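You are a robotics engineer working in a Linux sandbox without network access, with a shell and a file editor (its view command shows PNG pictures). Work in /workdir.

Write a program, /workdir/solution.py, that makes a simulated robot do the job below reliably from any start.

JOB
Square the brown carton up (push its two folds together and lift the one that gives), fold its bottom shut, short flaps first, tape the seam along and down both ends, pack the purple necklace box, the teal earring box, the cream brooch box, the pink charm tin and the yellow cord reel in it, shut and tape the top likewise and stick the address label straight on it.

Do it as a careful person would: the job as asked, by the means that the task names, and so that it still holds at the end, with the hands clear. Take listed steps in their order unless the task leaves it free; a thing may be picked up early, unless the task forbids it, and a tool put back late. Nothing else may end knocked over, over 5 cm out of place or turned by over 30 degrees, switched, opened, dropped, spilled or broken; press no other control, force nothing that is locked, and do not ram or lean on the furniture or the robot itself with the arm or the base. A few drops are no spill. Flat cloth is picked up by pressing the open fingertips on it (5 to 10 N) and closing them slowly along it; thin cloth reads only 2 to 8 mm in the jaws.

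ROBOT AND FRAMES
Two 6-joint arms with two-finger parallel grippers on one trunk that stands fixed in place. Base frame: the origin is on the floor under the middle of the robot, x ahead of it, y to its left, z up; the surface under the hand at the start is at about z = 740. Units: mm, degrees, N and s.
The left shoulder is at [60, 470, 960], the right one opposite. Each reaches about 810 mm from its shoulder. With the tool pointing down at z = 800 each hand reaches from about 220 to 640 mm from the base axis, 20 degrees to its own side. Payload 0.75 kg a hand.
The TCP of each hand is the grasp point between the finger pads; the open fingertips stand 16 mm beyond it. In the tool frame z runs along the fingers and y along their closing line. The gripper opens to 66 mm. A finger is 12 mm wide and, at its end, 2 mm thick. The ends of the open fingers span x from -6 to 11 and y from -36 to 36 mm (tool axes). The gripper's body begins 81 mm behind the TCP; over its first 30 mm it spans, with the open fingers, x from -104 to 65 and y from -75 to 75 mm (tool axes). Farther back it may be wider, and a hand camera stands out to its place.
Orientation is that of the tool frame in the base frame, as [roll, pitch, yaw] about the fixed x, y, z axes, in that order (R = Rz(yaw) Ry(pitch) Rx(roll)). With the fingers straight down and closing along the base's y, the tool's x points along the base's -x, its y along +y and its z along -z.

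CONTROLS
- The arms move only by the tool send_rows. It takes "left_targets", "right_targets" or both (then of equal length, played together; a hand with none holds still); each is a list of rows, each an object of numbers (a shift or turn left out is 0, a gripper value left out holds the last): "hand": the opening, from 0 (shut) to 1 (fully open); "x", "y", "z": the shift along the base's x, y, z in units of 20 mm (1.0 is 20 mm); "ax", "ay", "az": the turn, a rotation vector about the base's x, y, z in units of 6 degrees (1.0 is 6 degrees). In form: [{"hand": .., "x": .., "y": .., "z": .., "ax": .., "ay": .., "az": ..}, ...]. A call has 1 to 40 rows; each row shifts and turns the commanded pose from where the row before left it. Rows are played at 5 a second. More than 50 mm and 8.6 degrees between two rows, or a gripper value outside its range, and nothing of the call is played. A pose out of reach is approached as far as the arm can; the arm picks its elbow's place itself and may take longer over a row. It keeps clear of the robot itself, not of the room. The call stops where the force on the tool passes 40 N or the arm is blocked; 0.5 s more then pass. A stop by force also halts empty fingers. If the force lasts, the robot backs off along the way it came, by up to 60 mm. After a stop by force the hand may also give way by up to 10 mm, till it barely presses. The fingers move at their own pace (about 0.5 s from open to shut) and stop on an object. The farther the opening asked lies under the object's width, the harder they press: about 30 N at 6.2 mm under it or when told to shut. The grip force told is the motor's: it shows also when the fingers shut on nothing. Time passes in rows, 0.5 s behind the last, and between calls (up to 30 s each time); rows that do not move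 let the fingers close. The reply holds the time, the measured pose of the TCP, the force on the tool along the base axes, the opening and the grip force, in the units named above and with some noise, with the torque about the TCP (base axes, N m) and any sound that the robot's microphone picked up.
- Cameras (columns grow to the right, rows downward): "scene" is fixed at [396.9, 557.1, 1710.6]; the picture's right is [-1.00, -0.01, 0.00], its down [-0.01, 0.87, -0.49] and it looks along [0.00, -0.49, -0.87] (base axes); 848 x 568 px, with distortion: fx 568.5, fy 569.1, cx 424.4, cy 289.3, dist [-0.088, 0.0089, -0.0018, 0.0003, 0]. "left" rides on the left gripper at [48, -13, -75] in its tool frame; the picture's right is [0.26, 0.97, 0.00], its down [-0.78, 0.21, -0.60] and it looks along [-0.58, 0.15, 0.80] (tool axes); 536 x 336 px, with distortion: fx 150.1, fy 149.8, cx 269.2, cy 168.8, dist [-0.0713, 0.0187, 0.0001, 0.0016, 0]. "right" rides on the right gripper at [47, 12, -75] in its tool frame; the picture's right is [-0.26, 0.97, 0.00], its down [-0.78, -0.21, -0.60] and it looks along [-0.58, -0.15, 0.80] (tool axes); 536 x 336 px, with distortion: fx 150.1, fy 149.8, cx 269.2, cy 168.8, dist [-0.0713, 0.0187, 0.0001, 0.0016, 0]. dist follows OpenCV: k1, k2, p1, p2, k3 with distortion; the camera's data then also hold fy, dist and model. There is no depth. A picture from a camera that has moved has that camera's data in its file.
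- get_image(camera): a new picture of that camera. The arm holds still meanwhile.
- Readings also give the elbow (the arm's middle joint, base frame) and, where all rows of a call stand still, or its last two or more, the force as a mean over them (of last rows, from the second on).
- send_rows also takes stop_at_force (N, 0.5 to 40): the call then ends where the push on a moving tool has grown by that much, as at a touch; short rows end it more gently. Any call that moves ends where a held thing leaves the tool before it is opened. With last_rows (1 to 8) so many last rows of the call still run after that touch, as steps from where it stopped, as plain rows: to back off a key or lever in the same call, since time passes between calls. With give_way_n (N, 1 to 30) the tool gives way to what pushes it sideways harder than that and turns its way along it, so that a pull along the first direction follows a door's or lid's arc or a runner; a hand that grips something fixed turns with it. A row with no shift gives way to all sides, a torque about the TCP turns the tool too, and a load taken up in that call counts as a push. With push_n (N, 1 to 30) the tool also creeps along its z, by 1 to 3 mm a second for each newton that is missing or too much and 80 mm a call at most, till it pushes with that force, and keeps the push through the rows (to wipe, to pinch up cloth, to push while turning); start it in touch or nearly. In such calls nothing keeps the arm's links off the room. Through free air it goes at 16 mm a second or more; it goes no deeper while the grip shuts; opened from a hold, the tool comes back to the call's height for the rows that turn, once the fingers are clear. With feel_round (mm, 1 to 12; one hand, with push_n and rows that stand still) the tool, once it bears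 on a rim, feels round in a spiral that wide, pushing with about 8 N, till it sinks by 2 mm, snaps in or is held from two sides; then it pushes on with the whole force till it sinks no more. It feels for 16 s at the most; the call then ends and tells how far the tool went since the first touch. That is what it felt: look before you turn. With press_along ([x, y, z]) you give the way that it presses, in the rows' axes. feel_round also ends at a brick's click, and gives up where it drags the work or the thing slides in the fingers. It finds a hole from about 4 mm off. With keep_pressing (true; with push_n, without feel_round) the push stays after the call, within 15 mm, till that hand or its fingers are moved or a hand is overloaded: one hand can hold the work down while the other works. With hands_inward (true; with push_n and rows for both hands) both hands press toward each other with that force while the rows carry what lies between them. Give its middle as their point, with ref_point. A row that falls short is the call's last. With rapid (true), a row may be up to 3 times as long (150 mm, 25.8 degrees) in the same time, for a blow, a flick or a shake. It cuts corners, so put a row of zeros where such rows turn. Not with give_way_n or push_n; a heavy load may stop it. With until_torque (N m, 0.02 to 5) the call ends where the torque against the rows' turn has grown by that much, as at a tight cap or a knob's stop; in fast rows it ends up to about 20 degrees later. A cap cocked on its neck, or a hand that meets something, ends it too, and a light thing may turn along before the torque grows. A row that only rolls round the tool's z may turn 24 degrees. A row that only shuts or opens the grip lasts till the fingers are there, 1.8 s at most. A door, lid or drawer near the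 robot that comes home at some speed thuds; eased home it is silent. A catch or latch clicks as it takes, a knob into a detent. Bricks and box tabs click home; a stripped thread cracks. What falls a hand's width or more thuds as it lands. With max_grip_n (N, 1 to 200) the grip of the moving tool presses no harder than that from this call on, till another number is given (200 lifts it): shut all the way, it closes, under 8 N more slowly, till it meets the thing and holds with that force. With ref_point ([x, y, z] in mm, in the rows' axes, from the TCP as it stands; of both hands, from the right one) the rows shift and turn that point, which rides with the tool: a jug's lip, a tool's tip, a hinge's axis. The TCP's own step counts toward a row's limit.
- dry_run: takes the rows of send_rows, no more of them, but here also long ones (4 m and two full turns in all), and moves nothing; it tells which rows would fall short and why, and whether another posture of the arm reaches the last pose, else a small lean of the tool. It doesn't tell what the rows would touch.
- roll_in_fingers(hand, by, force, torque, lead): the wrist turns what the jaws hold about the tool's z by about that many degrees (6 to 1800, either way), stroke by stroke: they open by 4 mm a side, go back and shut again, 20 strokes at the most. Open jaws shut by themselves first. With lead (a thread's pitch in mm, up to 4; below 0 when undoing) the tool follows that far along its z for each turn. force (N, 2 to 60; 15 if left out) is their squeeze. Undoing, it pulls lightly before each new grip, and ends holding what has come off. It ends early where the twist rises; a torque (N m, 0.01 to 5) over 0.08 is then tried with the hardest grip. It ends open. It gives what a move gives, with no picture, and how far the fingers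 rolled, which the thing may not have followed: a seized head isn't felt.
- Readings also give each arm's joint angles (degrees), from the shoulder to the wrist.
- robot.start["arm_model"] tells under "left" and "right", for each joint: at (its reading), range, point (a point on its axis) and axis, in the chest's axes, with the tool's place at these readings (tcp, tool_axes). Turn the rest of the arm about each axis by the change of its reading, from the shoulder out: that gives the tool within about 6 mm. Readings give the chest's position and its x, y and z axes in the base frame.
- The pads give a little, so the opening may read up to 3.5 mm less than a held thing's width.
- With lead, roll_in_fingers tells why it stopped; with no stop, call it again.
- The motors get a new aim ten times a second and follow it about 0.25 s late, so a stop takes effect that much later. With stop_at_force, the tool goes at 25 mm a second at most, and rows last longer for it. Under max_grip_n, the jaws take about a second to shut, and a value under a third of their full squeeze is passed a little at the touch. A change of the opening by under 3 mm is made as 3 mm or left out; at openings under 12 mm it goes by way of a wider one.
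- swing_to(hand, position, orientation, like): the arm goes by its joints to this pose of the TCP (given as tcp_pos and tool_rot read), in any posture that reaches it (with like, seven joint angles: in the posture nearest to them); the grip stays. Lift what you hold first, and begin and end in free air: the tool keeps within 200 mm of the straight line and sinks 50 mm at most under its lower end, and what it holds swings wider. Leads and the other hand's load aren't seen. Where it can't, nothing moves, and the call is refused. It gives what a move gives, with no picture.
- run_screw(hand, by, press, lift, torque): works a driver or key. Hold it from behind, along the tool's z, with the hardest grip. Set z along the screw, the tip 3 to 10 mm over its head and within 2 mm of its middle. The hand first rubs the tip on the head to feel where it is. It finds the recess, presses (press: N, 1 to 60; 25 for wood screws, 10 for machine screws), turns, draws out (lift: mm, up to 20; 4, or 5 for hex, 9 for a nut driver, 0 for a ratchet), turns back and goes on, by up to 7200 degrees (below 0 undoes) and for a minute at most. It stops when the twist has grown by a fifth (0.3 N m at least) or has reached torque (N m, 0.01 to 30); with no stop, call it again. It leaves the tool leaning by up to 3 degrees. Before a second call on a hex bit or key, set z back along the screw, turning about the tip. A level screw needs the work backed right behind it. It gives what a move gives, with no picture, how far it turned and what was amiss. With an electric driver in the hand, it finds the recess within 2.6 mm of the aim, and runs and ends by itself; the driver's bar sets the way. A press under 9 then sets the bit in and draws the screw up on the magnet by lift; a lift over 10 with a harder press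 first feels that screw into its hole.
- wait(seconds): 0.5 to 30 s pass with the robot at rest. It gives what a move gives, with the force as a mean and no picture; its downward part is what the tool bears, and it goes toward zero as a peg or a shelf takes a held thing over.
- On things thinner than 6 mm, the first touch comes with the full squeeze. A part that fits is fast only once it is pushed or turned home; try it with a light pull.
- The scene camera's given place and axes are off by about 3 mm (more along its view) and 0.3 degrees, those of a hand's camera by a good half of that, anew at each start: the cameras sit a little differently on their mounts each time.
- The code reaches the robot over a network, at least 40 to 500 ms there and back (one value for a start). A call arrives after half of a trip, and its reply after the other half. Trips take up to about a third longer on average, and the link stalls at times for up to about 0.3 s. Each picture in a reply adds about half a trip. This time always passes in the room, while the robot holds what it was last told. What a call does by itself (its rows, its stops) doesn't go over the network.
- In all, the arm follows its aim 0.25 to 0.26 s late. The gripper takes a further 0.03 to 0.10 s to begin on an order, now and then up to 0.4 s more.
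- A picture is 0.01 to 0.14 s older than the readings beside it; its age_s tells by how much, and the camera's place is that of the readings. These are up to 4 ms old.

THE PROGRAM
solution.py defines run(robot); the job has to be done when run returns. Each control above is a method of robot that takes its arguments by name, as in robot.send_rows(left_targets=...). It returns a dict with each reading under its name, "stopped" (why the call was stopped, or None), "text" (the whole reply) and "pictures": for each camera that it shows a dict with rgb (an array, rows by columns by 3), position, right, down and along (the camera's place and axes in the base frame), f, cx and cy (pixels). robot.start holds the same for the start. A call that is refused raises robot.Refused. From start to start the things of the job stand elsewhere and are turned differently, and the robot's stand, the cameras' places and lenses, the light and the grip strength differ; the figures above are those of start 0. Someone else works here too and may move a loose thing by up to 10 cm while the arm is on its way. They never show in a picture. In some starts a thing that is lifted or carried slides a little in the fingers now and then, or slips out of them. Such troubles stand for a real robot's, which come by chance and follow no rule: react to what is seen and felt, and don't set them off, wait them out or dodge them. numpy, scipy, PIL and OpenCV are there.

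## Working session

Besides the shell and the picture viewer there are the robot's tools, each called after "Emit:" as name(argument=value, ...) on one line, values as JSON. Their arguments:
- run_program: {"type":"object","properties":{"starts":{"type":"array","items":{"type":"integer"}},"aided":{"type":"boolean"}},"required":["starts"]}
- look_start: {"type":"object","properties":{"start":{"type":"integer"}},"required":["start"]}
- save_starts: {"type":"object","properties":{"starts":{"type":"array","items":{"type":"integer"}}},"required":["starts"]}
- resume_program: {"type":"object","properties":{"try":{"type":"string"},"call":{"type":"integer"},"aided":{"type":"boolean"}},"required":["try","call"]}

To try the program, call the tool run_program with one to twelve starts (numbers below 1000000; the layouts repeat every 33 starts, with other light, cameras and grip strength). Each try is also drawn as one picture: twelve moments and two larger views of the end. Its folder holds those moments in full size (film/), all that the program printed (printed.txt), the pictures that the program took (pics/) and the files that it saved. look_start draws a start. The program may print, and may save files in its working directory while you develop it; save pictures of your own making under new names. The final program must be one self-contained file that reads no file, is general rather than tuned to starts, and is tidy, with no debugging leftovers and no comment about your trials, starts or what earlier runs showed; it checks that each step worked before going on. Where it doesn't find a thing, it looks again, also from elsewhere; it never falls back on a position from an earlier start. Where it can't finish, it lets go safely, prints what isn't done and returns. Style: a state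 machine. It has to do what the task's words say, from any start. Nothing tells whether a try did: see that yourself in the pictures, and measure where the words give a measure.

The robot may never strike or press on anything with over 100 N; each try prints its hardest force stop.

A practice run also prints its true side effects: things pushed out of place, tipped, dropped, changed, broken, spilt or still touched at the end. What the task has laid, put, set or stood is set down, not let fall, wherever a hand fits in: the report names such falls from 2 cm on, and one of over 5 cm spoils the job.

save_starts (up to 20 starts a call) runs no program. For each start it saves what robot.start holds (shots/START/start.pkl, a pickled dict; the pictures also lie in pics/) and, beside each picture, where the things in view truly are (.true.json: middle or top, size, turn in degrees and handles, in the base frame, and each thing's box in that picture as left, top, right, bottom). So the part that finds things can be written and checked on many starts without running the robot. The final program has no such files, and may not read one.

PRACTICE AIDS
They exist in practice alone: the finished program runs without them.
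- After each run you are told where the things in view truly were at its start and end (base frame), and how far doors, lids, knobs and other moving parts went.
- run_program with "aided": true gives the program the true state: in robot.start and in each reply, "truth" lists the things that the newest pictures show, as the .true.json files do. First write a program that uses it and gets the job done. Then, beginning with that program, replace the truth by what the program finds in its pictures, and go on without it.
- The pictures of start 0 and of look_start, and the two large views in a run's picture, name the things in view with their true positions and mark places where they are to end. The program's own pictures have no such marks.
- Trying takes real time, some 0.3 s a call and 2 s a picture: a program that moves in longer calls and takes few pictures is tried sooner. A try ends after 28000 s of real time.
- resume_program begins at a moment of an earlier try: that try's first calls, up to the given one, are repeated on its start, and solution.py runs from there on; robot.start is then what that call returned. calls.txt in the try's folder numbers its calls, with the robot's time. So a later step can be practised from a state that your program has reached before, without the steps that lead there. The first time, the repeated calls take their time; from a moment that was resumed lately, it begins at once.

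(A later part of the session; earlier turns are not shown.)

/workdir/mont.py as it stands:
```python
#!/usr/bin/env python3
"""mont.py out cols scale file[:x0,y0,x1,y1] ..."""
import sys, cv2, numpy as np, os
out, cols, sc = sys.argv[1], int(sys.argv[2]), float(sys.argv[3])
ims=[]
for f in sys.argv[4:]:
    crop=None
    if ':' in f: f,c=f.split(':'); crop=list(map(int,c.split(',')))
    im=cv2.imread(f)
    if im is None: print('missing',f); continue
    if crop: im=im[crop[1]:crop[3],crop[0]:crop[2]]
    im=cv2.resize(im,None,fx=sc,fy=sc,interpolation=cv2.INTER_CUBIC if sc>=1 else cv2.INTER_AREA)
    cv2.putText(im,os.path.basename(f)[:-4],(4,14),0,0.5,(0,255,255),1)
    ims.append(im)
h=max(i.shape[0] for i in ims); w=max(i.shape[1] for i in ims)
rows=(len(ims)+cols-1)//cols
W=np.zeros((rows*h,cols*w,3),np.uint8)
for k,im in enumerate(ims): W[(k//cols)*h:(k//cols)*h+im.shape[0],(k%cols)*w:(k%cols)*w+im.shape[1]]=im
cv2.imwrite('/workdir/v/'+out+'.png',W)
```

View /workdir/runs/120_start104/film.png

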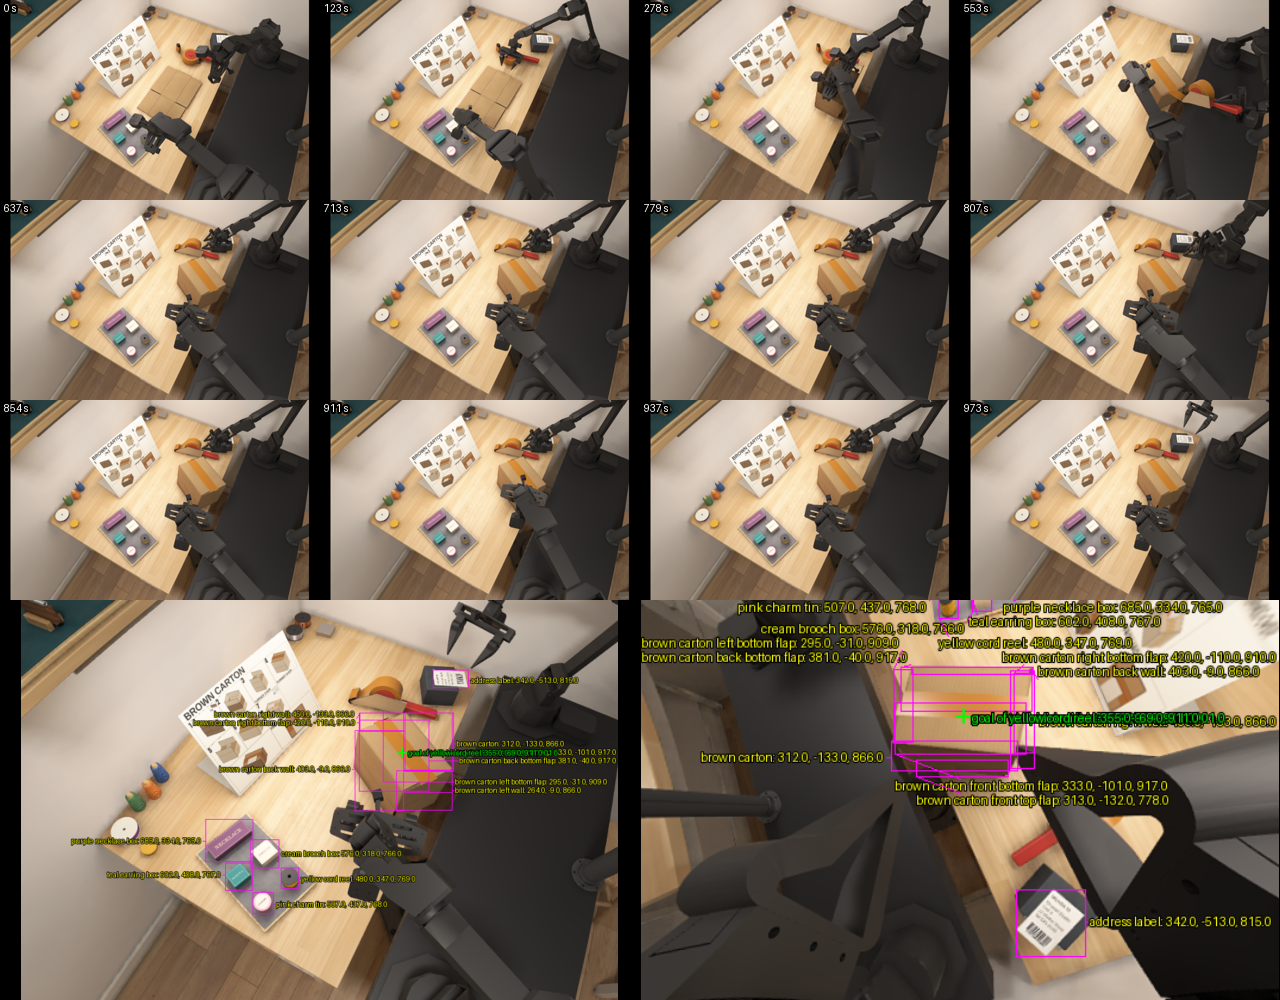

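```bash
cd /workdir; ls runs/120_start104 runs/120_start104/film; ls runs/120_start104/pics | tail -70 | tr '\n' ' '; sed -n 1,3p runs/120_start104/calls.txt | cut -c1-300; wc runs/120_start104/calls.txt; cat exp/ends.py; cat exp/vt.py
```

```text
runs/120_start104:
calls.txt
film
film.png
pics
printed.txt
solution.py

runs/120_start104/film:
00_0s.png
01_123s.png
02_278s.png
03_553s.png
04_637s.png
05_713s.png
06_779s.png
07_807s.png
08_854s.png
09_911s.png
10_937s.png
11_973s.png
467_scene.json 467_scene.png 468_left.json 468_left.png 469_right.json 469_right.png 472_scene.json 472_scene.png 473_right.json 473_right.png 476_scene.json 476_scene.png 477_left.json 477_left.png 478_right.json 478_right.png 487_scene.json 487_scene.png 488_left.json 488_left.png 489_right.json 489_right.png 493_scene.json 493_scene.png 494_left.json 494_left.png 495_right.json 495_right.png 499_scene.json 499_scene.png 500_right.json 500_right.png 503_scene.json 503_scene.png 504_left.json 504_left.png 505_right.json 505_right.png 508_scene.json 508_scene.png 509_right.json 509_right.png 512_scene.json 512_scene.png 513_left.json 513_left.png 514_right.json 514_right.png 517_scene.json 517_scene.png 518_right.json 518_right.png 521_scene.json 521_scene.png 522_left.json 522_left.png 523_right.json 523_right.png 532_scene.json 532_scene.png 533_left.json 533_left.png 534_right.json 534_right.png 538_scene.json 538_scene.png 539_left.json 539_left.png 540_right.json 540_right.png 1 5.2 s send_rows
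2 10.0 s send_rows
3 11.2 s wait
  510  2040 10708 runs/120_start104/calls.txt
"""tops and end walls from the pictures of built-file runs: ends.py RUN"""
from vt import *
class V(View):
    def __init__(s,f):
        p=json.load(open(f[:-4]+'.json')); s.rgb=cv2.imread(f)[...,::-1].astype(np.float32)
        s.f,s.c,s.dist=vec(p['f'],p['fy']),vec(p['cx'],p['cy'])-0.5,np.array(p['dist'],float)
        u,_,vt=np.linalg.svd(np.column_stack([p['right'],p['down'],p['along']])); s.T=pose(p['position'],u@vt); s.free=np.ones(s.rgb.shape[:2],np.uint8); s.name=os.path.basename(f)[:5]
ims=[]
for d in sorted(sum((glob.glob(f'/workdir/runs/{r}*') for r in sys.argv[1:]),[])):
    if 'Not done' in open(d+'/printed.txt').read(): continue
    fs=sorted(glob.glob(d+'/pics/*.png'),key=lambda f:int(os.path.basename(f).split('_')[0])); vs=[V(f) for f in fs[-31:]]
    c=Carton(standing(WORK+(3,9),SEAM-2,TOP),90); S=seam_frame(c)
    def cut(v,W,P,axis):
        uv=v.project(P); e=v.T[:3,3]-W[:3,3]; im=v.sample(v.rgb,uv); brown=((im[...,0]>1.25*im[...,2])|(im.min(-1)>150))&v.sees(uv)
        return brown.mean()**3*(unit(e)@W[:3,axis])*v.f[0]/np.linalg.norm(e),v.name,im
    P=apply(S,np.dstack([*np.meshgrid(np.arange(-140,140,1.25),np.arange(100,-100,-1.25)),np.zeros((160,224))]))
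    out=[max((cut(v,S,P,2) for v in vs[-3:]),key=lambda a:a[0])]
    for wall in SHORT:
        W=c.wall(wall); P=apply(W,np.dstack([*np.meshgrid(np.arange(-112,112,1.),np.arange(80,-80,-1.)),np.full((160,224),2.)])[...,[0,2,1]])
        out.append(max((cut(v,W,P,1) for v in vs),key=lambda a:a[0]))
    for q,n,im in out:
        im=np.ascontiguousarray(im*120/im.mean()); cv2.putText(im,f'{d.split("start")[1]} {n}',(2,10),0,0.35,(255,255,255)); ims.append(im)
sheet(ims,6,1.1)
import sys,glob; sys.path[:0]=['/workdir/src','/workdir/exp']
from dev import *
from sight import *
from edges import *
import __main__
def load(f,cal=True):
    d=pickle.load(open(f,'rb')); cam={'s':'scene','l':'left','r':'right'}[os.path.basename(f)[4]]
    if 'rgb' not in d['pic']: d['pic']['rgb']=cv2.imread(f[:-4]+'.png')[...,::-1]
    e=d.get('error',np.zeros(6)); c=os.path.dirname(f)+'/cal.pkl'
    for h in SIDE: d['arm'][h].stand=getattr(d['arm'][h],'stand',np.eye(4))
    if cal and os.path.exists(c):
        r=os.path.dirname(f)+'/ref.pkl'
        o,E,*G=pickle.load(open(r if os.path.exists(r) else c,'rb')); e=E[cam]
        for h in SIDE: d['arm'][h].offsets=o[h]; d['arm'][h].stand=inv(G[0]) if G else np.eye(4)
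    v=View(cam,d['pic'],d['arm'],e); v.name=os.path.basename(f)[:-4]; v.d=d; v.truth={t['name']:t for t in d['truth'] or []}
    return v
def views(run,pat='0*',cal=True): return [load(f,cal) for f in sorted(glob.glob(f'/workdir/runs/{run}/{pat}.pkl'))]
def sheet(ims,cols=4,scale=1,name='m'):
    ims=[cv2.resize(np.clip(i,0,255).astype(np.uint8),None,fx=scale,fy=scale,interpolation=cv2.INTER_CUBIC if scale>=1 else cv2.INTER_AREA) for i in ims]
    h=max(i.shape[0] for i in ims); w=max(i.shape[1] for i in ims); W=np.zeros((-(-len(ims)//cols)*h,cols*w,3),np.uint8)
    for k,i in enumerate(ims): W[k//cols*h:k//cols*h+i.shape[0],k%cols*w:k%cols*w+i.shape[1]]=i if i.ndim==3 else i[...,None]
    cv2.imwrite(f'/workdir/v/{name}.png',W[...,::-1])
def masked(v):
    im=v.rgb.copy(); im[v.free==0]=im[v.free==0]*0.8+[0,50,0]; return im
def overlay(v,boxes,others=(),scale=3,step=4,crop=True,color=(0,255,0),im=None,pad=15):
    im=cv2.resize(v.rgb,None,fx=scale,fy=scale,interpolation=cv2.INTER_CUBIC) if im is None else im
    P=np.vstack([apply(b.T,unit_edges(tuple(np.round(2*b.half/step).astype(int)),b.drum)[:8*int(np.round(2*b.half/step).sum()) if not b.drum else 6*int(np.round(2*b.half[0]/step)),0]*b.half) for b in boxes]); hid=np.any([b.hides(v.T[:3,3],P) for b in list(boxes)+list(others)],0)
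    uv=v.project(P[~hid]) if (~hid).any() else np.zeros((0,2))
    uv=uv[v.sees(uv[None])[0]] if len(uv) else uv
    for p in (uv+0.5)*scale-0.5: cv2.circle(im,(int(round(p[0])),int(round(p[1]))),0 if scale<3 else 1,color,-1)
    if crop and len(uv):
        a=np.maximum((uv.min(0)-pad)*scale,0).astype(int); b=((uv.max(0)+pad)*scale).astype(int); im=im[a[1]:b[1],a[0]:b[0]]
    return im
def fitto(im,w,h):
    s=min(w/im.shape[1],h/im.shape[0]); return cv2.resize(im,None,fx=s,fy=s,interpolation=cv2.INTER_AREA)
def state(run,call):
    t=float([l.split()[1] for l in open(f'/workdir/runs/{run}/calls.txt') if l.split()[0]==str(call)][0])
    lo=os.path.getmtime(f'/workdir/runs/{run}/solution.py')-6000
    fs=[f for f in glob.glob('/workdir/states/*.pkl') if abs(float(os.path.basename(f).split('_')[0])-t)<0.5]
    js=[j for j in (pickle.load(open(f,'rb')) for f in sorted(fs,key=os.path.getmtime)) if j.hands.n==call]
    return js[-1]
def why(room,ways,but=(),opening=None):
    out={}
    runs={s:[room.arm[s].solve(T) for T in w] for s,w in ways.items()}
    for s,run in runs.items():
        if any(q is None for q in run): out['reach '+s]=[i for i,q in enumerate(run) if q is None]; continue
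        Q=np.array(run); e=[room.ease(s,q) for q in Q]; out['ease '+s[0]]=(round(min(e)),int(np.argmin(e)))
        base=room.clearance(s,Q,[],opening); out['self '+s[0]]=(round(base.min()),int(base.argmin()))
        for b in room.boxes(but):
            c=room.clearance(s,Q,[b],opening); c[c>=base]=99; k=b.name+' '+s[0]
            if c.min()<out.get(k,(20,))[0]: out[k]=(round(c.min()),int(c.argmin()))
    if len(runs)==2 and not any(k.startswith('reach') for k in out):
        c=[room.clearance('left',a,body(room.arm['right'],b),opening)[0]/2 for a,b in zip(runs['left'],runs['right'])]; out['arms']=(round(min(c)),int(np.argmin(c)))
    return {k:v for k,v in out.items() if k.startswith('reach') or v[0]<16}
class Off(Eyes):
    """Eyes on saved pictures"""
    def __init__(s,vs):
        import types
        d=vs[-1].d; s.arm=d['arm']; s.room=Room(s.arm); s.things=s.room.things=d['things']; s.tables={}; s.vs=vs; s.notes=[]; s.G=d.get('G',np.eye(4))
        s.truth={}; [s.truth.update(v.truth) for v in vs]
        for v in vs: s.toned(v)
    def look(s,*c): return s.vs
    def note(s,*a): s.notes.append(a)
def groups(run,pat):
    fs=sorted(glob.glob(f'/workdir/runs/{run}/{pat}.pkl')); out=[]
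    for f in fs:
        n=int(os.path.basename(f)[:4])
        if out and n==out[-1][-1][0]+1: out[-1].append((n,f))
        else: out.append([(n,f)])
    return [[f for _,f in g] for g in out]
```

```bash
cd /workdir && sed -n 195,330p runs/120_start104/calls.txt | awk '{printf "%s:%s:%s  ", $1,$2,substr($4,1,4)}'; echo; ls runs/120_start104/pics/*.png | xargs -n1 basename | sort -n | awk -F_ '$1>190 && $1<340' | tr '\n' ' '; cat src/dev.py
```

```text
195:415.3:send  196:418.2:send  197:419.6:send  198:420.8:wait  199:420.9:get_  200:421.2:get_  201:421.4:get_  202:427.7:send  203:428.8:wait  204:428.9:get_  205:429.2:get_  206:432.2:send  207:434.5:send  208:436.2:send  209:439.0:send  210:440.7:send  211:441.8:wait  212:442.2:get_  213:442.4:get_  214:449.7:send  215:450.5:send  216:451.8:send  217:459.2:send  218:460.7:send  219:467.8:send  220:473.8:send  221:475.3:send  222:476.7:send  223:477.8:wait  224:477.9:get_  225:478.2:get_  226:479.4:send  227:480.6:send  228:486.5:send  229:492.2:send  230:495.2:send  231:496.4:wait  232:496.5:get_  233:496.7:get_  234:502.6:send  235:504.4:send  236:505.4:send  237:506.5:send  238:508.2:send  239:511.1:send  240:512.3:send  241:515.4:send  242:516.4:send  243:518.1:send  244:521.0:send  245:522.3:send  246:525.1:send  247:526.5:send  248:528.2:send  249:531.1:send  250:532.3:send  251:535.2:send  252:537.5:send  253:539.3:send  254:542.1:send  255:543.4:send  256:544.8:send  257:546.7:send  258:548.5:send  259:550.4:send  260:552.2:send  261:553.4:wait  262:553.5:get_  263:553.8:get_  264:554.0:get_  265:566.8:send  266:568.2:send  267:569.7:send  268:571.5:send  269:573.4:send  270:575.3:send  271:577.1:send  272:578.3:wait  273:578.4:get_  274:578.6:get_  275:578.9:get_  276:585.7:send  277:591.7:send  278:592.8:send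  279:593.8:send  280:594.8:send  281:596.0:wait  282:596.1:get_  283:596.4:get_  284:596.6:get_  285:603.1:send  286:609.2:send  287:610.3:wait  288:610.5:get_  289:610.7:get_  290:618.3:send  291:619.4:wait  292:619.5:get_  293:619.7:get_  294:620.0:get_  295:627.2:send  296:628.4:wait  297:628.5:get_  298:628.7:get_  299:631.2:send  300:632.3:wait  301:632.5:get_  302:632.7:get_  303:632.9:get_  304:635.9:send  305:637.0:wait  306:637.1:get_  307:637.3:get_  308:640.5:send  309:641.6:wait  310:641.8:get_  311:642.0:get_  312:642.2:get_  313:644.6:send  314:646.2:send  315:647.7:send  316:649.6:send  317:651.4:send  318:653.3:send  319:655.1:send  320:656.2:wait  321:656.4:get_  322:656.6:get_  323:656.8:get_  324:663.6:send  325:669.6:send  326:670.8:wait  327:670.9:get_  328:671.1:get_  329:671.4:get_  330:678.1:send  
196_scene.png 197_left.png 198_right.png 202_scene.png 203_right.png 206_scene.png 207_right.png 219_scene.png 220_right.png 227_scene.png 228_left.png 229_right.png 232_scene.png 233_right.png 240_scene.png 241_right.png 253_scene.png 254_right.png 261_scene.png 262_right.png 293_scene.png 294_left.png 295_right.png 304_scene.png 305_left.png 306_right.png 313_scene.png 314_left.png 315_right.png 319_scene.png 320_right.png 323_scene.png 324_left.png 325_right.png 328_scene.png 329_right.png 332_scene.png 333_left.png 334_right.png 337_scene.png 338_right.png """Development helpers: resumable state, truth, printing."""
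import pickle, os, time, json, sys, traceback
from job import *
from scipy.optimize import least_squares
np.set_printoptions(precision=1, suppress=True, linewidth=200, legacy='1.25')
NAMES = {'purple necklace box':'necklace box','teal earring box':'earring box','cream brooch box':'brooch box','pink charm tin':'charm tin','yellow cord reel':'cord reel','grey project board':'board','red tape gun':'gun','address label':'label'}
fm = lambda v, m='%.0f': ','.join(m % x for x in np.ravel(v))
def key(r):
    return '/workdir/states/%s_%s_%s.pkl' % (r['t'], '_'.join(map(str, r['left_tcp_pos'])), '_'.join(map(str, r['right_tcp_pos'])))
def nearest(r):
    want = np.array([r['t'], *r['left_tcp_pos'], *r['right_tcp_pos']]); c = []
    for f in os.listdir('/workdir/states'):
        d = np.abs(np.array(f[:-4].split('_'), float) - want)
        if d[0] < 0.35 and d[1:].max() < 1.2: c.append((round(d[0], 1) + (d[1:].max() > 0.55), -os.path.getmtime('/workdir/states/' + f), f))
    return '/workdir/states/' + min(c)[2]
def txt(a):
    if isinstance(a, dict): return '{' + ' '.join(f'{str(k)[:1]}:{txt(v)}' for k, v in a.items()) + '}'
    if isinstance(a, np.ndarray): return fm(a, '%.1f')
    if isinstance(a, float): return '%.1f' % a
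    return str(a)
class Bot(Mover):
    n = 0
    def __getstate__(s): return {k: v for k, v in s.__dict__.items() if k not in ('robot', 'reply')}
    def call(s, name, **kw):
        s.n += 1
        if not hasattr(s, 'heard'): s.heard = collections.Counter()
        r = super().call(name, **kw)
        for l in r['text'].split('\n'):
            if 'heard' in l and 'rip' not in l: print(f'    [{s.n}]', l)
        return r
    def play(s, *a, **kw):
        r = super().play(*a, **kw)
        if r: print(f'    [{s.n}] STOP', r[:400 if 'FULL' in os.environ else 90])
        return r
    def free(s, left=None, right=None, **kw):
        try: super().free(left, right, **kw)
        finally:
            for h, w in (('left', left), ('right', right)):
                if w is not None and gap(s.arm[h].at, w[-1] if isinstance(w, list) else w)[0] > 5: s.show('SHORT', h[0])
    def show(s, tag='', hands='lr'):
        out = f'  [{s.n}] {tag}'
        for h in SIDE:
            if h[0] not in hands: continue
            a = s.arm[h]; T = a.at; G = a.goal
            out += f' | {h[0].upper()} p={fm(T[:3,3])} e={fm(T[:3,3]-G[:3,3])} r={fm(to_rotvec(T[:3,:3]@G[:3,:3].T))} F={fm(a.force)} j={a.jaws:.0f}'
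        print(out)
def gun_true(t, prior):
    c = np.array(t['centre']); h = np.array(t['handles'][0]) - c
    def res(v):
        R = from_rotvec(v) @ prior[:3, :3]
        return np.r_[R @ vec(-93.2, -17, 0) - h, np.degrees(np.arccos(np.clip(R[2, 2], -1, 1))) - t['tilt'], wrap(heading(R[:, 0]) - t['yaw']) * np.hypot(*R[:2, 0]), v * 0.05]
    return pose(c, from_rotvec(least_squares(res, vec(.1, .1, .1)).x) @ prior[:3, :3])
def carton_true(truth, guess=None):
    if guess is None:
        t = truth['brown carton']; A = rot(Z, t['yaw'] + 180) @ X; guess = Carton(pose(t['centre'], np.column_stack([A, Z, np.cross(A, Z)])))
    c = guess.copy(); T0 = c.T; obs = []
    for k, t in truth.items():
        if not k.startswith('brown carton') or 'inside' in k: continue
        w = k.split()[2:]
        if not w: obs.append(('wall', 'front', t))
        elif w[1] == 'wall':
            obs.append(('wall', w[0], t)); c.corner = t['now'] if w[0] != 'back' else 180 - t['now']
        else:
            e = TOP if w[1] == 'top' else BOTTOM; c.flaps[e, w[0]] = t['now']; obs.append((e, w[0], t))
    if not obs: return c
    def res(v):
        c.T = pose(T0[:3, 3] + v[:3], from_rotvec(v[3:]) @ T0[:3, :3]); r = [v * 0.003]
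        for e, w, t in obs:
            if e == 'wall': r.append(c.wall(w)[:3, 3] - t['centre'])
            else:
                F = c.flap(e, w); r += [F[:3, 3] - t['pivot'], apply(F, Z * FLAP / 2) - t['centre'], 60 * np.cross(F[:3, 0], t['axis'])]
        return np.concatenate(r)
    s = least_squares(res, np.ones(6) * 0.01); r = res(s.x); c.err = np.abs(r[6:]).max()
    return c
def ctxt(c): return f'c={fm(c.T[:3,3])} x={fm(c.T[:3,0],"%.2f")} z={fm(c.T[:3,2],"%.2f")} th={c.corner:.1f} B={fm([c.flaps[BOTTOM,w] for w in WALLS])} T={fm([c.flaps[TOP,w] for w in WALLS])}'
def true_things(truth):
    out = {}
    for k, t in truth.items():
        if k not in NAMES: continue
        n = NAMES[k]; out[n] = Thing(n, pose(t['centre'], rot(Z, t['yaw'] + 90 * (n == 'label'))), SHAPES[n]); out[n].tilt = t.get('tilt', 0)
        if n == 'label': out['feeder'] = Thing('feeder', out[n].T, SHAPES['feeder'])
    return out
class DevEyes(Eyes):
    truth = {}; all = None; G = np.eye(4)
    def look(s, *cams):
        s.truth = {}; return super().look(*cams)
    def take(s, cam):
        r = s.hands.call('get_image', camera=cam); p = r['pictures'][cam]
        s.truth.update({t['name']: t for t in r.get('truth', [])}); s.all = dict(s.all or {}, **s.truth)
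        nm = f'{s.hands.n:04d}{cam[0]}_{s.job.state}'
        cv2.imwrite(nm + '.png', p['rgb'][..., ::-1])
        pickle.dump(dict(pic={k: v for k, v in p.items() if k != 'rgb'}, truth=r.get('truth'), arm=s.hands.arm, things=s.things, error=s.seats[cam], G=s.G, guesses=s.job.guesses), open(nm + '.pkl', 'wb'))
        return View(cam, p, s.arm, s.seats[cam])
    def survey(s, views):
        s.quiet = True; m = super().survey(views); s.quiet = False
        json.dump(s.all, open('layout.json', 'w')); pickle.dump(s.things, open('things.pkl', 'wb'))
        print('grip', [s.arm[h].squeeze for h in SIDE])
        if s.all and not m:
            th = true_things(s.all); th['carton'] = carton_true(s.all); N = [n for n in th if n not in ('feeder', 'board')]
            A = np.array([th[n].T[:3, 3] for n in N]); B = np.array([s.things[n].T[:3, 3] for n in N])
            x = least_squares(lambda x: (apply(pose((x[0], x[1], 0), rot(Z, x[2])), A) - B)[:, :2].ravel(), [0, 0, 0.1], loss='cauchy').x
            s.G = pose((x[0], x[1], 0), rot(Z, x[2])); print('G', fm(x, '%.1f'), 'errors', ' '.join(fm(d) for d in (B - apply(s.G, A))[:, :2]))
        return m
    quiet = False
    def note(s, kind, *a):
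        n = f'    [{s.hands.n}]'
        if kind == 'carton':
            c, share, reach = a
            if c is None: print(n, 'CARTON NOT SEEN'); return
            out = ''
            if 'brown carton' in s.truth or any(k.startswith('brown carton') for k in s.truth):
                t = carton_true(s.truth, c.copy(inv(s.G) @ c.T)); t.T = s.G @ t.T; d = gap(t.T, c.T); e = upper(t); f = [c.flaps[e, w] - t.flaps[e, w] for w in WALLS]
                if d[0] > 4 or d[1] > 2 or abs(t.corner - c.corner) > 3 or (s.job.state == 'check' and c.stands() and e not in s.job.taped and np.abs(f).max() > 6): out = f'ERR {fm(c.T[:3,3]-t.T[:3,3])} {d[1]:.0f} th {c.corner-t.corner:.0f} fl {fm(f)}'
            if out or s.job.state in ('check', 'recover') or gap(c.T, s.things['carton'].T)[0] > 6:
                print(n, f'c={fm(c.T[:3,3])} yaw={heading(c.T[:3,0] if abs(c.T[2,0])<0.7 else c.T[:3,2]):.0f} th={c.corner:.0f} fl={fm([c.flaps[upper(c),w] for w in WALLS])} off=%.0f/%.0f' % gap(c.T, s.things['carton'].T), f'{share:.2f}' + '+' * (reach > 0), out)
        elif kind == 'find':
            name, T, top = a; t = true_things(s.truth).get(name)
            if s.quiet:
                if top < 0.07: print(n, 'weak', name, '%.3f' % top)
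            elif T is None: print(n, 'no', name)
            else:
                d = T[:3, 3] - apply(s.G, t.T[:3, 3]) if t else 0 * Z; m = np.linalg.norm(T[:3, 3] - s.things[name].T[:3, 3])
                if np.linalg.norm(d) > 4 or m > 5 or top < 0.06: print(n, name, 'ERR', fm(d), 'moved %.0f' % m, '%.3f' % top)
        elif kind == 'held':
            name, T, share = a; out = ''; arm = s.arm['right' if name == 'gun' else 'left']
            if T is None: print(n, 'HELD NOT SEEN'); return
            if name == 'gun' and 'red tape gun' in s.truth: e = apply(T, ROLLER) - apply(s.G @ gun_true(s.truth['red tape gun'], T), ROLLER)
            elif name in true_things(s.truth): e = T[:3, 3] - apply(s.G, true_things(s.truth)[name].T[:3, 3])
            else: e = 0 * Z
            d = gap(T, arm.at @ arm.hold)
            if np.abs(e).max() > 5 or d[0] > 9 + 8 * (name == 'gun') or share < 0.22: print(n, 'held', name, 'moved %.0f/%.0f' % d, '%.2f' % share, 'ERR', fm(e))
        elif kind == 'label':
            S = inv(seam_frame(s.things['carton'])); L = S @ a[0]; t = s.truth.get('address label'); out = ''
            if t: out = f"true {fm(apply(S @ s.G, t['centre']))} yaw {wrap(t['yaw'] + heading((S @ s.G)[:3, 0]), 90):.0f} z {fm(t['foot_top_z'])}"
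            print(n, 'label', fm(L[:2, 3]), 'yaw %.1f' % wrap(heading(L[:3, 0]), 180), '%.2f' % a[1], out)
        else: print(n, kind, *(('%.2f' % x if isinstance(x, float) else txt(x)) for x in a))
def note(s, *a): print(f'    [{s.hands.n}]', *map(txt, a))
Job.note = note
Job.astray = np.eye(4)
def mark(job):
    """makes a moment that can be resumed"""
    if job.state in ('check', None): return
    job.hands.play({'left': [(job.arm['left'].aimed, job.arm['left'].push)]}, {}); job.eyes.truth = {}
    pickle.dump(job, open(key(job.hands.reply), 'wb'))
    print(f'[{job.hands.n}] t={job.hands.reply["t"]:.0f} {job.state}')
def begin(robot):
    if robot.start['t'] > 0:
        job = pickle.load(open(nearest(robot.start), 'rb')); job.hands.robot = robot; job.hands.reply = robot.start
        return job
    hands = Bot(robot)
    job = Job(hands, DevEyes(hands)); job.eyes.job = job
    return job
def drive(job, until=()):
    try:
        while job.state and job.state not in until:
            job.step(); mark(job)
    except Exception:
        print(traceback.format_exc()[-700:]); return False
    return True
CAMS = dict(left=([48, -13, -75], [[0.26, 0.97, 0], [-0.78, 0.21, -0.6], [-0.58, 0.15, 0.8]]), right=([47, 12, -75], [[-0.26, 0.97, 0], [-0.78, -0.21, -0.6], [-0.58, -0.15, 0.8]]))
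def camera_pose(h, p, target, up=Z, low=22):
    """tool pose with the camera at p, the target `low` degrees above the picture's middle"""
    u, _, vt = np.linalg.svd(np.column_stack(CAMS[h][1])); C = u @ vt @ rot(X, low)
    a = unit(target - p); d = unit(-up + a * (up @ a)); W = np.column_stack([np.cross(d, a), d, a])
    return place(CAMS[h][0], p, W @ C.T)
def trace(job, cams=('scene',), what='carton'):
    """prints the truth after every move"""
    hands = job.hands; play = Bot.play
    def traced(s, *a, **k):
        r = play(s, *a, **k); e = job.eyes; e.truth = {}
        for cam in cams: e.take(cam)
        if what == 'carton' and any(k.startswith('brown') for k in e.truth):
            trace.c = carton_true(e.truth, getattr(trace, 'c', job.carton)); c = trace.c.copy(e.G @ trace.c.T)
            print('   ', s.n, f'c={fm(c.T[:3,3])} roll={np.degrees(np.arcsin(c.T[2,0])):.0f} tip={np.degrees(np.arcsin(c.T[2,2])):.0f} th={c.corner:.0f} low={min(b.frame(300)[:,2].min() for b in c.boxes()):.0f}', 'tips', *(fm(apply(inv(c.T), apply(s.arm[h].at, EDGE + Y * y)) - apply(inv(c.T), folds(c)[h])) for h in SIDE for y in (33, -33)), 'F', *(fm(s.arm[h].force[1:]) for h in SIDE))
        elif what in e.truth: t = e.truth[what]; print('   ', s.n, t['centre'], t.get('yaw'), t.get('tilt'), t.get('foot_top_z')); s.show()
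        return r
    Bot.play = traced
def roller(j, tag=''):
    e = j.eyes; a = j.arm['right']; e.truth = {}; e.take('scene')
    if 'red tape gun' not in e.truth: e.take('right')
    c = carton_true(e.truth, j.carton.copy(inv(e.G) @ j.carton.T)); S = seam_frame(c); T = gun_true(e.truth['red tape gun'], a.at @ a.hold); M = inv(seam_frame(j.carton))
    print(tag, 'goal', fm(apply(M @ a.goal @ a.hold, ROLLER)), 'at', fm(apply(M @ a.at @ a.hold, ROLLER)), 'true', fm(apply(inv(S) @ T, ROLLER)), 'play', fm(to_rotvec((inv(a.at @ a.hold) @ e.G @ T)[:3, :3])), 'carton', fm((M @ e.G @ S)[:2, 3]), 'F', fm(M[:3, :3] @ a.force), 'rips', j.hands.heard['rip'])
```

View /workdir/runs/120_start104/film/03_553s.png

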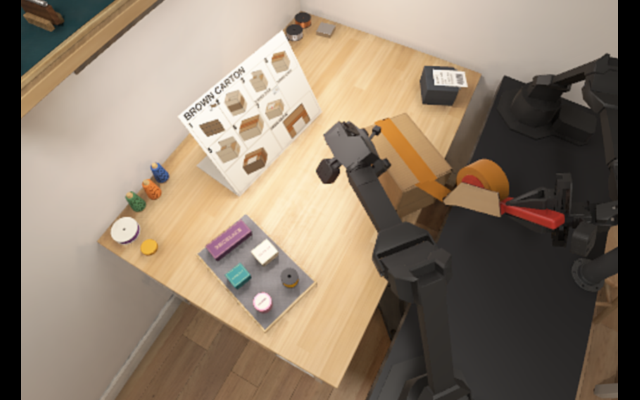

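```bash
cd /workdir && P=runs/120_start104/pics; python3 mont.py m 3 0.8 $P/261_scene.png:200,100,736,436 $P/262_right.png $P/254_right.png $P/293_scene.png:200,0,736,336 $P/294_left.png $P/295_right.png $P/304_scene.png:312,100,848,436 $P/306_right.png $P/320_right.png; sed -n 195,420p runs/120_start110/calls.txt | awk '{printf "%s:%s:%s  ", $1,$2,substr($4,1,1)}'; echo; ls runs/120_start110/pics/*.png | xargs -n1 basename | sort -n | awk -F_ '$1>190 && $1<480' | tr '\n' ' '; ls runs/120_start110/film
```

```text
195:436.2:w  196:436.3:g  197:436.5:g  198:436.6:g  199:438.9:s  200:440.5:s  201:441.4:s  202:443.6:s  203:449.8:s  204:452.0:s  205:453.2:s  206:454.8:s  207:455.8:s  208:457.8:s  209:464.0:s  210:466.2:s  211:467.5:s  212:469.3:s  213:476.3:s  214:477.4:w  215:477.7:g  216:477.8:g  217:478.0:g  218:485.2:s  219:491.2:s  220:492.3:w  221:492.4:g  222:492.6:g  223:494.3:s  224:495.4:w  225:495.5:g  226:495.7:g  227:497.8:s  228:498.8:s  229:499.8:s  230:500.8:s  231:501.8:s  232:502.8:s  233:503.7:s  234:505.4:s  235:507.1:s  236:508.7:s  237:511.5:s  238:512.6:w  239:512.7:g  240:512.9:g  241:520.9:s  242:528.3:s  243:531.1:s  244:532.5:s  245:533.6:w  246:533.7:g  247:533.9:g  248:534.0:g  249:540.6:s  250:541.7:w  251:541.8:g  252:542.0:g  253:545.0:s  254:547.2:s  255:550.9:s  256:552.5:s  257:553.6:w  258:553.7:g  259:553.9:g  260:561.3:s  261:562.1:s  262:563.3:s  263:570.7:s  264:572.2:s  265:579.3:s  266:585.9:s  267:587.3:s  268:588.7:s  269:589.8:w  270:589.9:g  271:590.1:g  272:591.1:s  273:592.3:s  274:598.1:s  275:603.7:s  276:606.7:s  277:607.8:w  278:607.9:g  279:608.0:g  280:613.9:s  281:615.7:s  282:616.7:s  283:617.7:s  284:619.3:s  285:622.1:s  286:623.3:s  287:626.1:s  288:627.1:s  289:628.7:s  290:631.5:s  291:632.7:s  292:635.5:s  293:636.9:s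  294:638.4:s  295:641.3:s  296:642.4:s  297:645.2:s  298:647.4:s  299:649.0:s  300:651.9:s  301:653.0:s  302:654.5:s  303:656.3:s  304:658.1:s  305:660.0:s  306:661.8:s  307:662.9:w  308:663.0:g  309:663.1:g  310:663.3:g  311:673.3:s  312:678.1:s  313:679.2:w  314:679.3:g  315:679.5:g  316:681.5:s  317:683.0:s  318:684.0:s  319:685.0:s  320:686.2:s  321:687.6:s  322:689.6:s  323:690.7:w  324:690.8:g  325:691.0:g  326:697.4:s  327:703.2:s  328:704.3:w  329:704.4:g  330:704.6:g  331:704.8:g  332:711.2:s  333:717.0:s  334:718.1:w  335:718.2:g  336:718.4:g  337:720.1:s  338:721.2:w  339:721.3:g  340:721.4:g  341:723.5:s  342:724.5:s  343:725.5:s  344:726.4:s  345:727.4:s  346:728.4:s  347:729.8:s  348:731.8:s  349:733.4:s  350:736.2:s  351:737.3:w  352:737.4:g  353:737.6:g  354:745.4:s  355:752.8:s  356:755.6:s  357:757.0:s  358:758.1:w  359:758.2:g  360:758.4:g  361:758.5:g  362:768.7:s  363:769.8:w  364:769.9:g  365:770.1:g  366:773.1:s  367:775.3:s  368:778.9:s  369:780.5:s  370:781.6:w  371:781.7:g  372:781.8:g  373:789.1:s  374:789.9:s  375:791.1:s  376:798.7:s  377:800.1:s  378:802.7:s  379:803.9:s  380:811.5:s  381:812.9:s  382:815.5:s  383:816.7:s  384:824.3:s  385:825.7:s  386:827.2:s  387:829.0:s  388:830.8:s  389:832.6:s  390:834.4:s  391:835.5:w  392:835.6:g  393:835.8:g  394:835.9:g  395:847.3:s  396:853.7:s  397:854.8:w  398:854.9:g  399:855.1:g  400:857.1:s  401:858.7:s  402:859.7:s  403:861.1:s  404:862.5:s  405:864.5:s  406:865.6:w  407:865.6:g  408:865.8:g  409:872.4:s  410:878.4:s  411:879.5:w  412:879.6:g  413:879.8:g  414:879.9:g  415:886.6:s  416:892.5:s  417:893.7:w  418:893.7:g  419:893.9:g  420:895.6:s  
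203_scene.png 204_left.png 205_right.png 208_scene.png 209_left.png 210_right.png 219_scene.png 220_left.png 221_right.png 224_scene.png 225_left.png 226_right.png 244_scene.png 245_left.png 246_right.png 250_scene.png 251_right.png 254_scene.png 255_right.png 268_scene.png 269_right.png 275_scene.png 276_left.png 277_right.png 280_scene.png 281_right.png 287_scene.png 288_right.png 300_scene.png 301_right.png 308_scene.png 309_right.png 339_scene.png 340_left.png 341_right.png 345_scene.png 346_right.png 355_scene.png 356_right.png 360_scene.png 361_left.png 362_right.png 366_scene.png 367_right.png 370_scene.png 371_right.png 383_scene.png 384_right.png 390_scene.png 391_left.png 392_right.png 395_scene.png 396_right.png 402_scene.png 403_right.png 424_scene.png 425_left.png 426_right.png 430_scene.png 431_right.png 439_scene.png 440_right.png 444_scene.png 445_left.png 446_right.png 450_scene.png 451_right.png 454_scene.png 455_right.png 468_scene.png 469_right.png 475_scene.png 476_left.png 477_right.png 00_0s.png
01_641s.png
02_1045s.png
03_1269s.png
04_1348s.png
05_1429s.png
06_1578s.png
07_1660s.png
08_1731s.png
09_1798s.png
10_1848s.png
11_1916s.png
```

View /workdir/v/m.png

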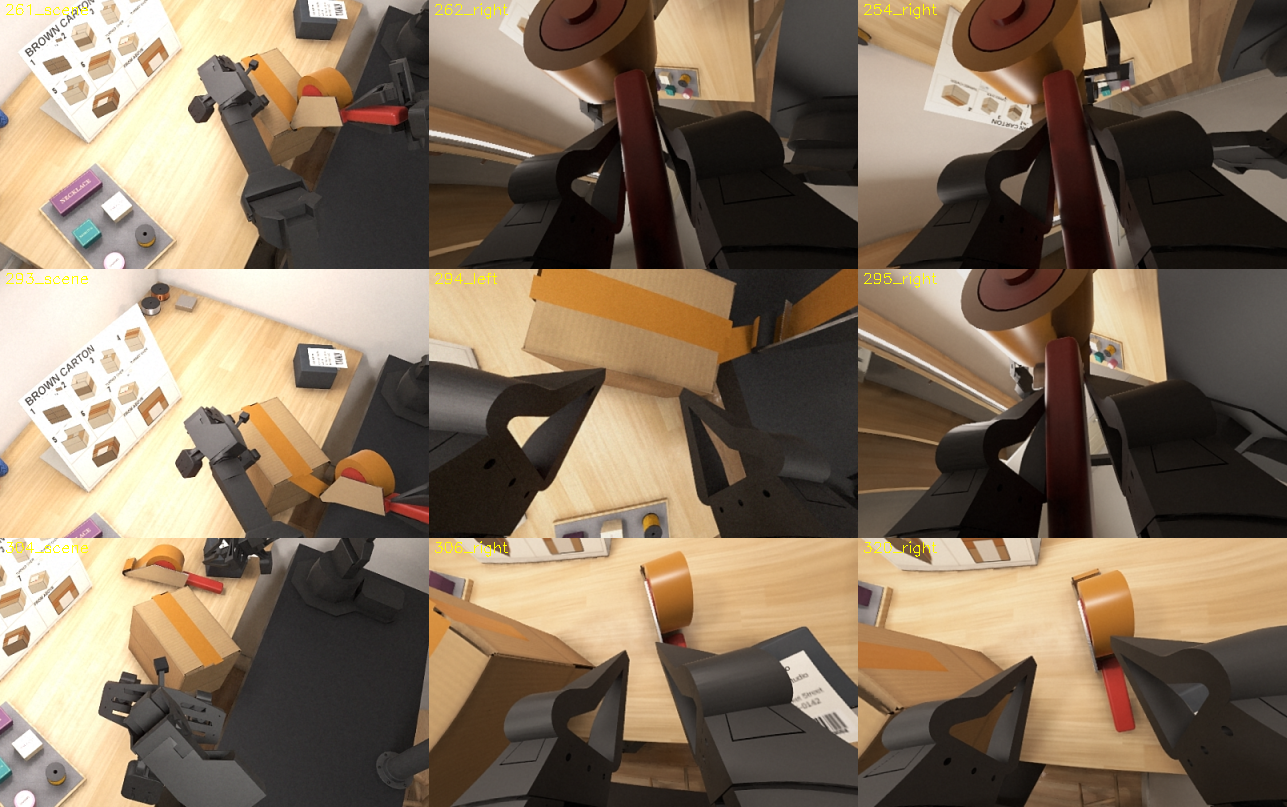

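```bash
cd /workdir && grep -h "tape_\|roll again" runs/11[689]_*/printed.txt runs/11[89]_*/log.txt | grep -v "t=" | sort | uniq -c; for d in runs/11[89]_*; do echo -n "$(basename $d): "; awk '/tape_near_end/{f=1} /return_gun/{if(f)printf " | "; f=0} f&&/rips/{for(i=1;i<=NF;i++) if($i=="rips") printf "%s(%d) ", $(i+1), $(i+3)}' $d/log.txt; echo; done; grep -n "ROLLER\|def gun_pose" -A0 src/*.py; sed -n '/^def gun_pose/,/^def /p' src/ways.py
```

```text
      1 tape_seam: the tape does not stick along the seam
118_start66: 1(30) 1(29) 1(8)  | 1(31) 1(31) 2(8)  | 
118_start67: 1(36) 1(33) 1(11)  | 1(20) 1(25) 2(7)  | 
118_start69: 1(28) 1(31) 1(9)  | 1(31) 1(26) 2(9)  | 
118_start70: 
118_start71: 1(30) 1(29) 1(10)  | 1(28) 1(30) 2(10)  | 
118_start72: 1(17) 1(28) 1(9)  | 1(29) 1(29) 2(10)  | 
118_start73: 1(27) 1(29) 1(7)  | 1(31) 0(30) 2(9)  | 
118_start74: 1(31) 1(30) 1(9)  | 1(29) 1(29) 2(10)  | 
118_start76: 1(34) 1(18) 1(7)  | 1(28) 0(33) 0(35) 1(25) 1(11)  | 
118_start77: 1(30) 1(29) 1(9)  | 1(30) 1(31) 2(8)  | 
118_start86: 1(29) 0(28) 1(9)  | 1(17) 1(14) 1(7)  | 
118_start87: 1(29) 0(28) 1(10)  | 1(31) 0(29) 2(10)  | 
119_start103: 0(31) 0(31) 1(8)  | 0(36) 0(35) 2(12)  | 
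119_start117: 1(30) 0(28) 1(12)  | 1(32) 0(28) 0(36) 1(32) 2(15)  | 
119_start88: 1(23) 1(31) 1(10)  | 1(26) 1(21) 1(7)  | 
119_start89: 1(28) 0(29) 1(12)  | 1(29) 0(30) 2(12)  | 
119_start90: 1(31) 1(31) 1(11)  | 1(31) 1(31) 2(11)  | 
119_start91: 1(30) 1(30) 1(6)  | 1(29) 1(29) 2(8)  | 
119_start92: 1(33) 1(33) 1(11)  | 1(11) 1(30) 2(12)  | 
119_start93: 1(27) 0(30) 1(4)  | 1(31) 1(32) 1(8)  | 
119_start94: 1(31) 1(30) 1(9)  | 1(22) 0(30) 2(6)  | 
119_start95: 1(24) 1(17) 0(9)  | 1(29) 1(30) 1(8)  | 
119_start96: 1(33) 1(32) 1(7)  | 1(30) 0(30) 2(11)  | 
119_start97: 1(30) 0(28) 1(11)  | 1(23) 1(20) 1(11)  | 
src/bodies.py:90:ROLLER, ROLLER_RADIUS = vec(141.5, -50, 0), 11.5
--
src/dev.py:127:            if name == 'gun' and 'red tape gun' in s.truth: e = apply(T, ROLLER) - apply(s.G @ gun_true(s.truth['red tape gun'], T), ROLLER)
--
src/dev.py:182:    print(tag, 'goal', fm(apply(M @ a.goal @ a.hold, ROLLER)), 'at', fm(apply(M @ a.at @ a.hold, ROLLER)), 'true', fm(apply(inv(S) @ T, ROLLER)), 'play', fm(to_rotvec((inv(a.at @ a.hold) @ e.G @ T)[:3, :3])), 'carton', fm((M @ e.G @ S)[:2, 3]), 'F', fm(M[:3, :3] @ a.force), 'rips', j.hands.heard['rip'])
--
src/job.py:21:RIM = LENGTH / 2 + CARD + ROLLER_RADIUS          # from the carton's middle to the roller's on an end wall
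--
src/job.py:684:            heard += self.roll((start, ROLLER_RADIUS, slant(start)), down=10, least=2)
src/job.py:685:            heard += self.roll((end, ROLLER_RADIUS, slant(end)), down=10, step=3.4)
--
src/ways.py:109:def gun_pose(seam, along, height, slant):
--
src/ways.py:112:    return seam @ place(ROLLER, (along, 0, height), np.column_stack([x, np.cross(-Y, x), -Y]))
def gun_pose(seam, along, height, slant):
    """The tape gun with its roller over the seam; at a slant of 180 it hangs straight down."""
    x = Z * cosd(slant) + X * sind(slant)
    return seam @ place(ROLLER, (along, 0, height), np.column_stack([x, np.cross(-Y, x), -Y]))


def together(poses):
```

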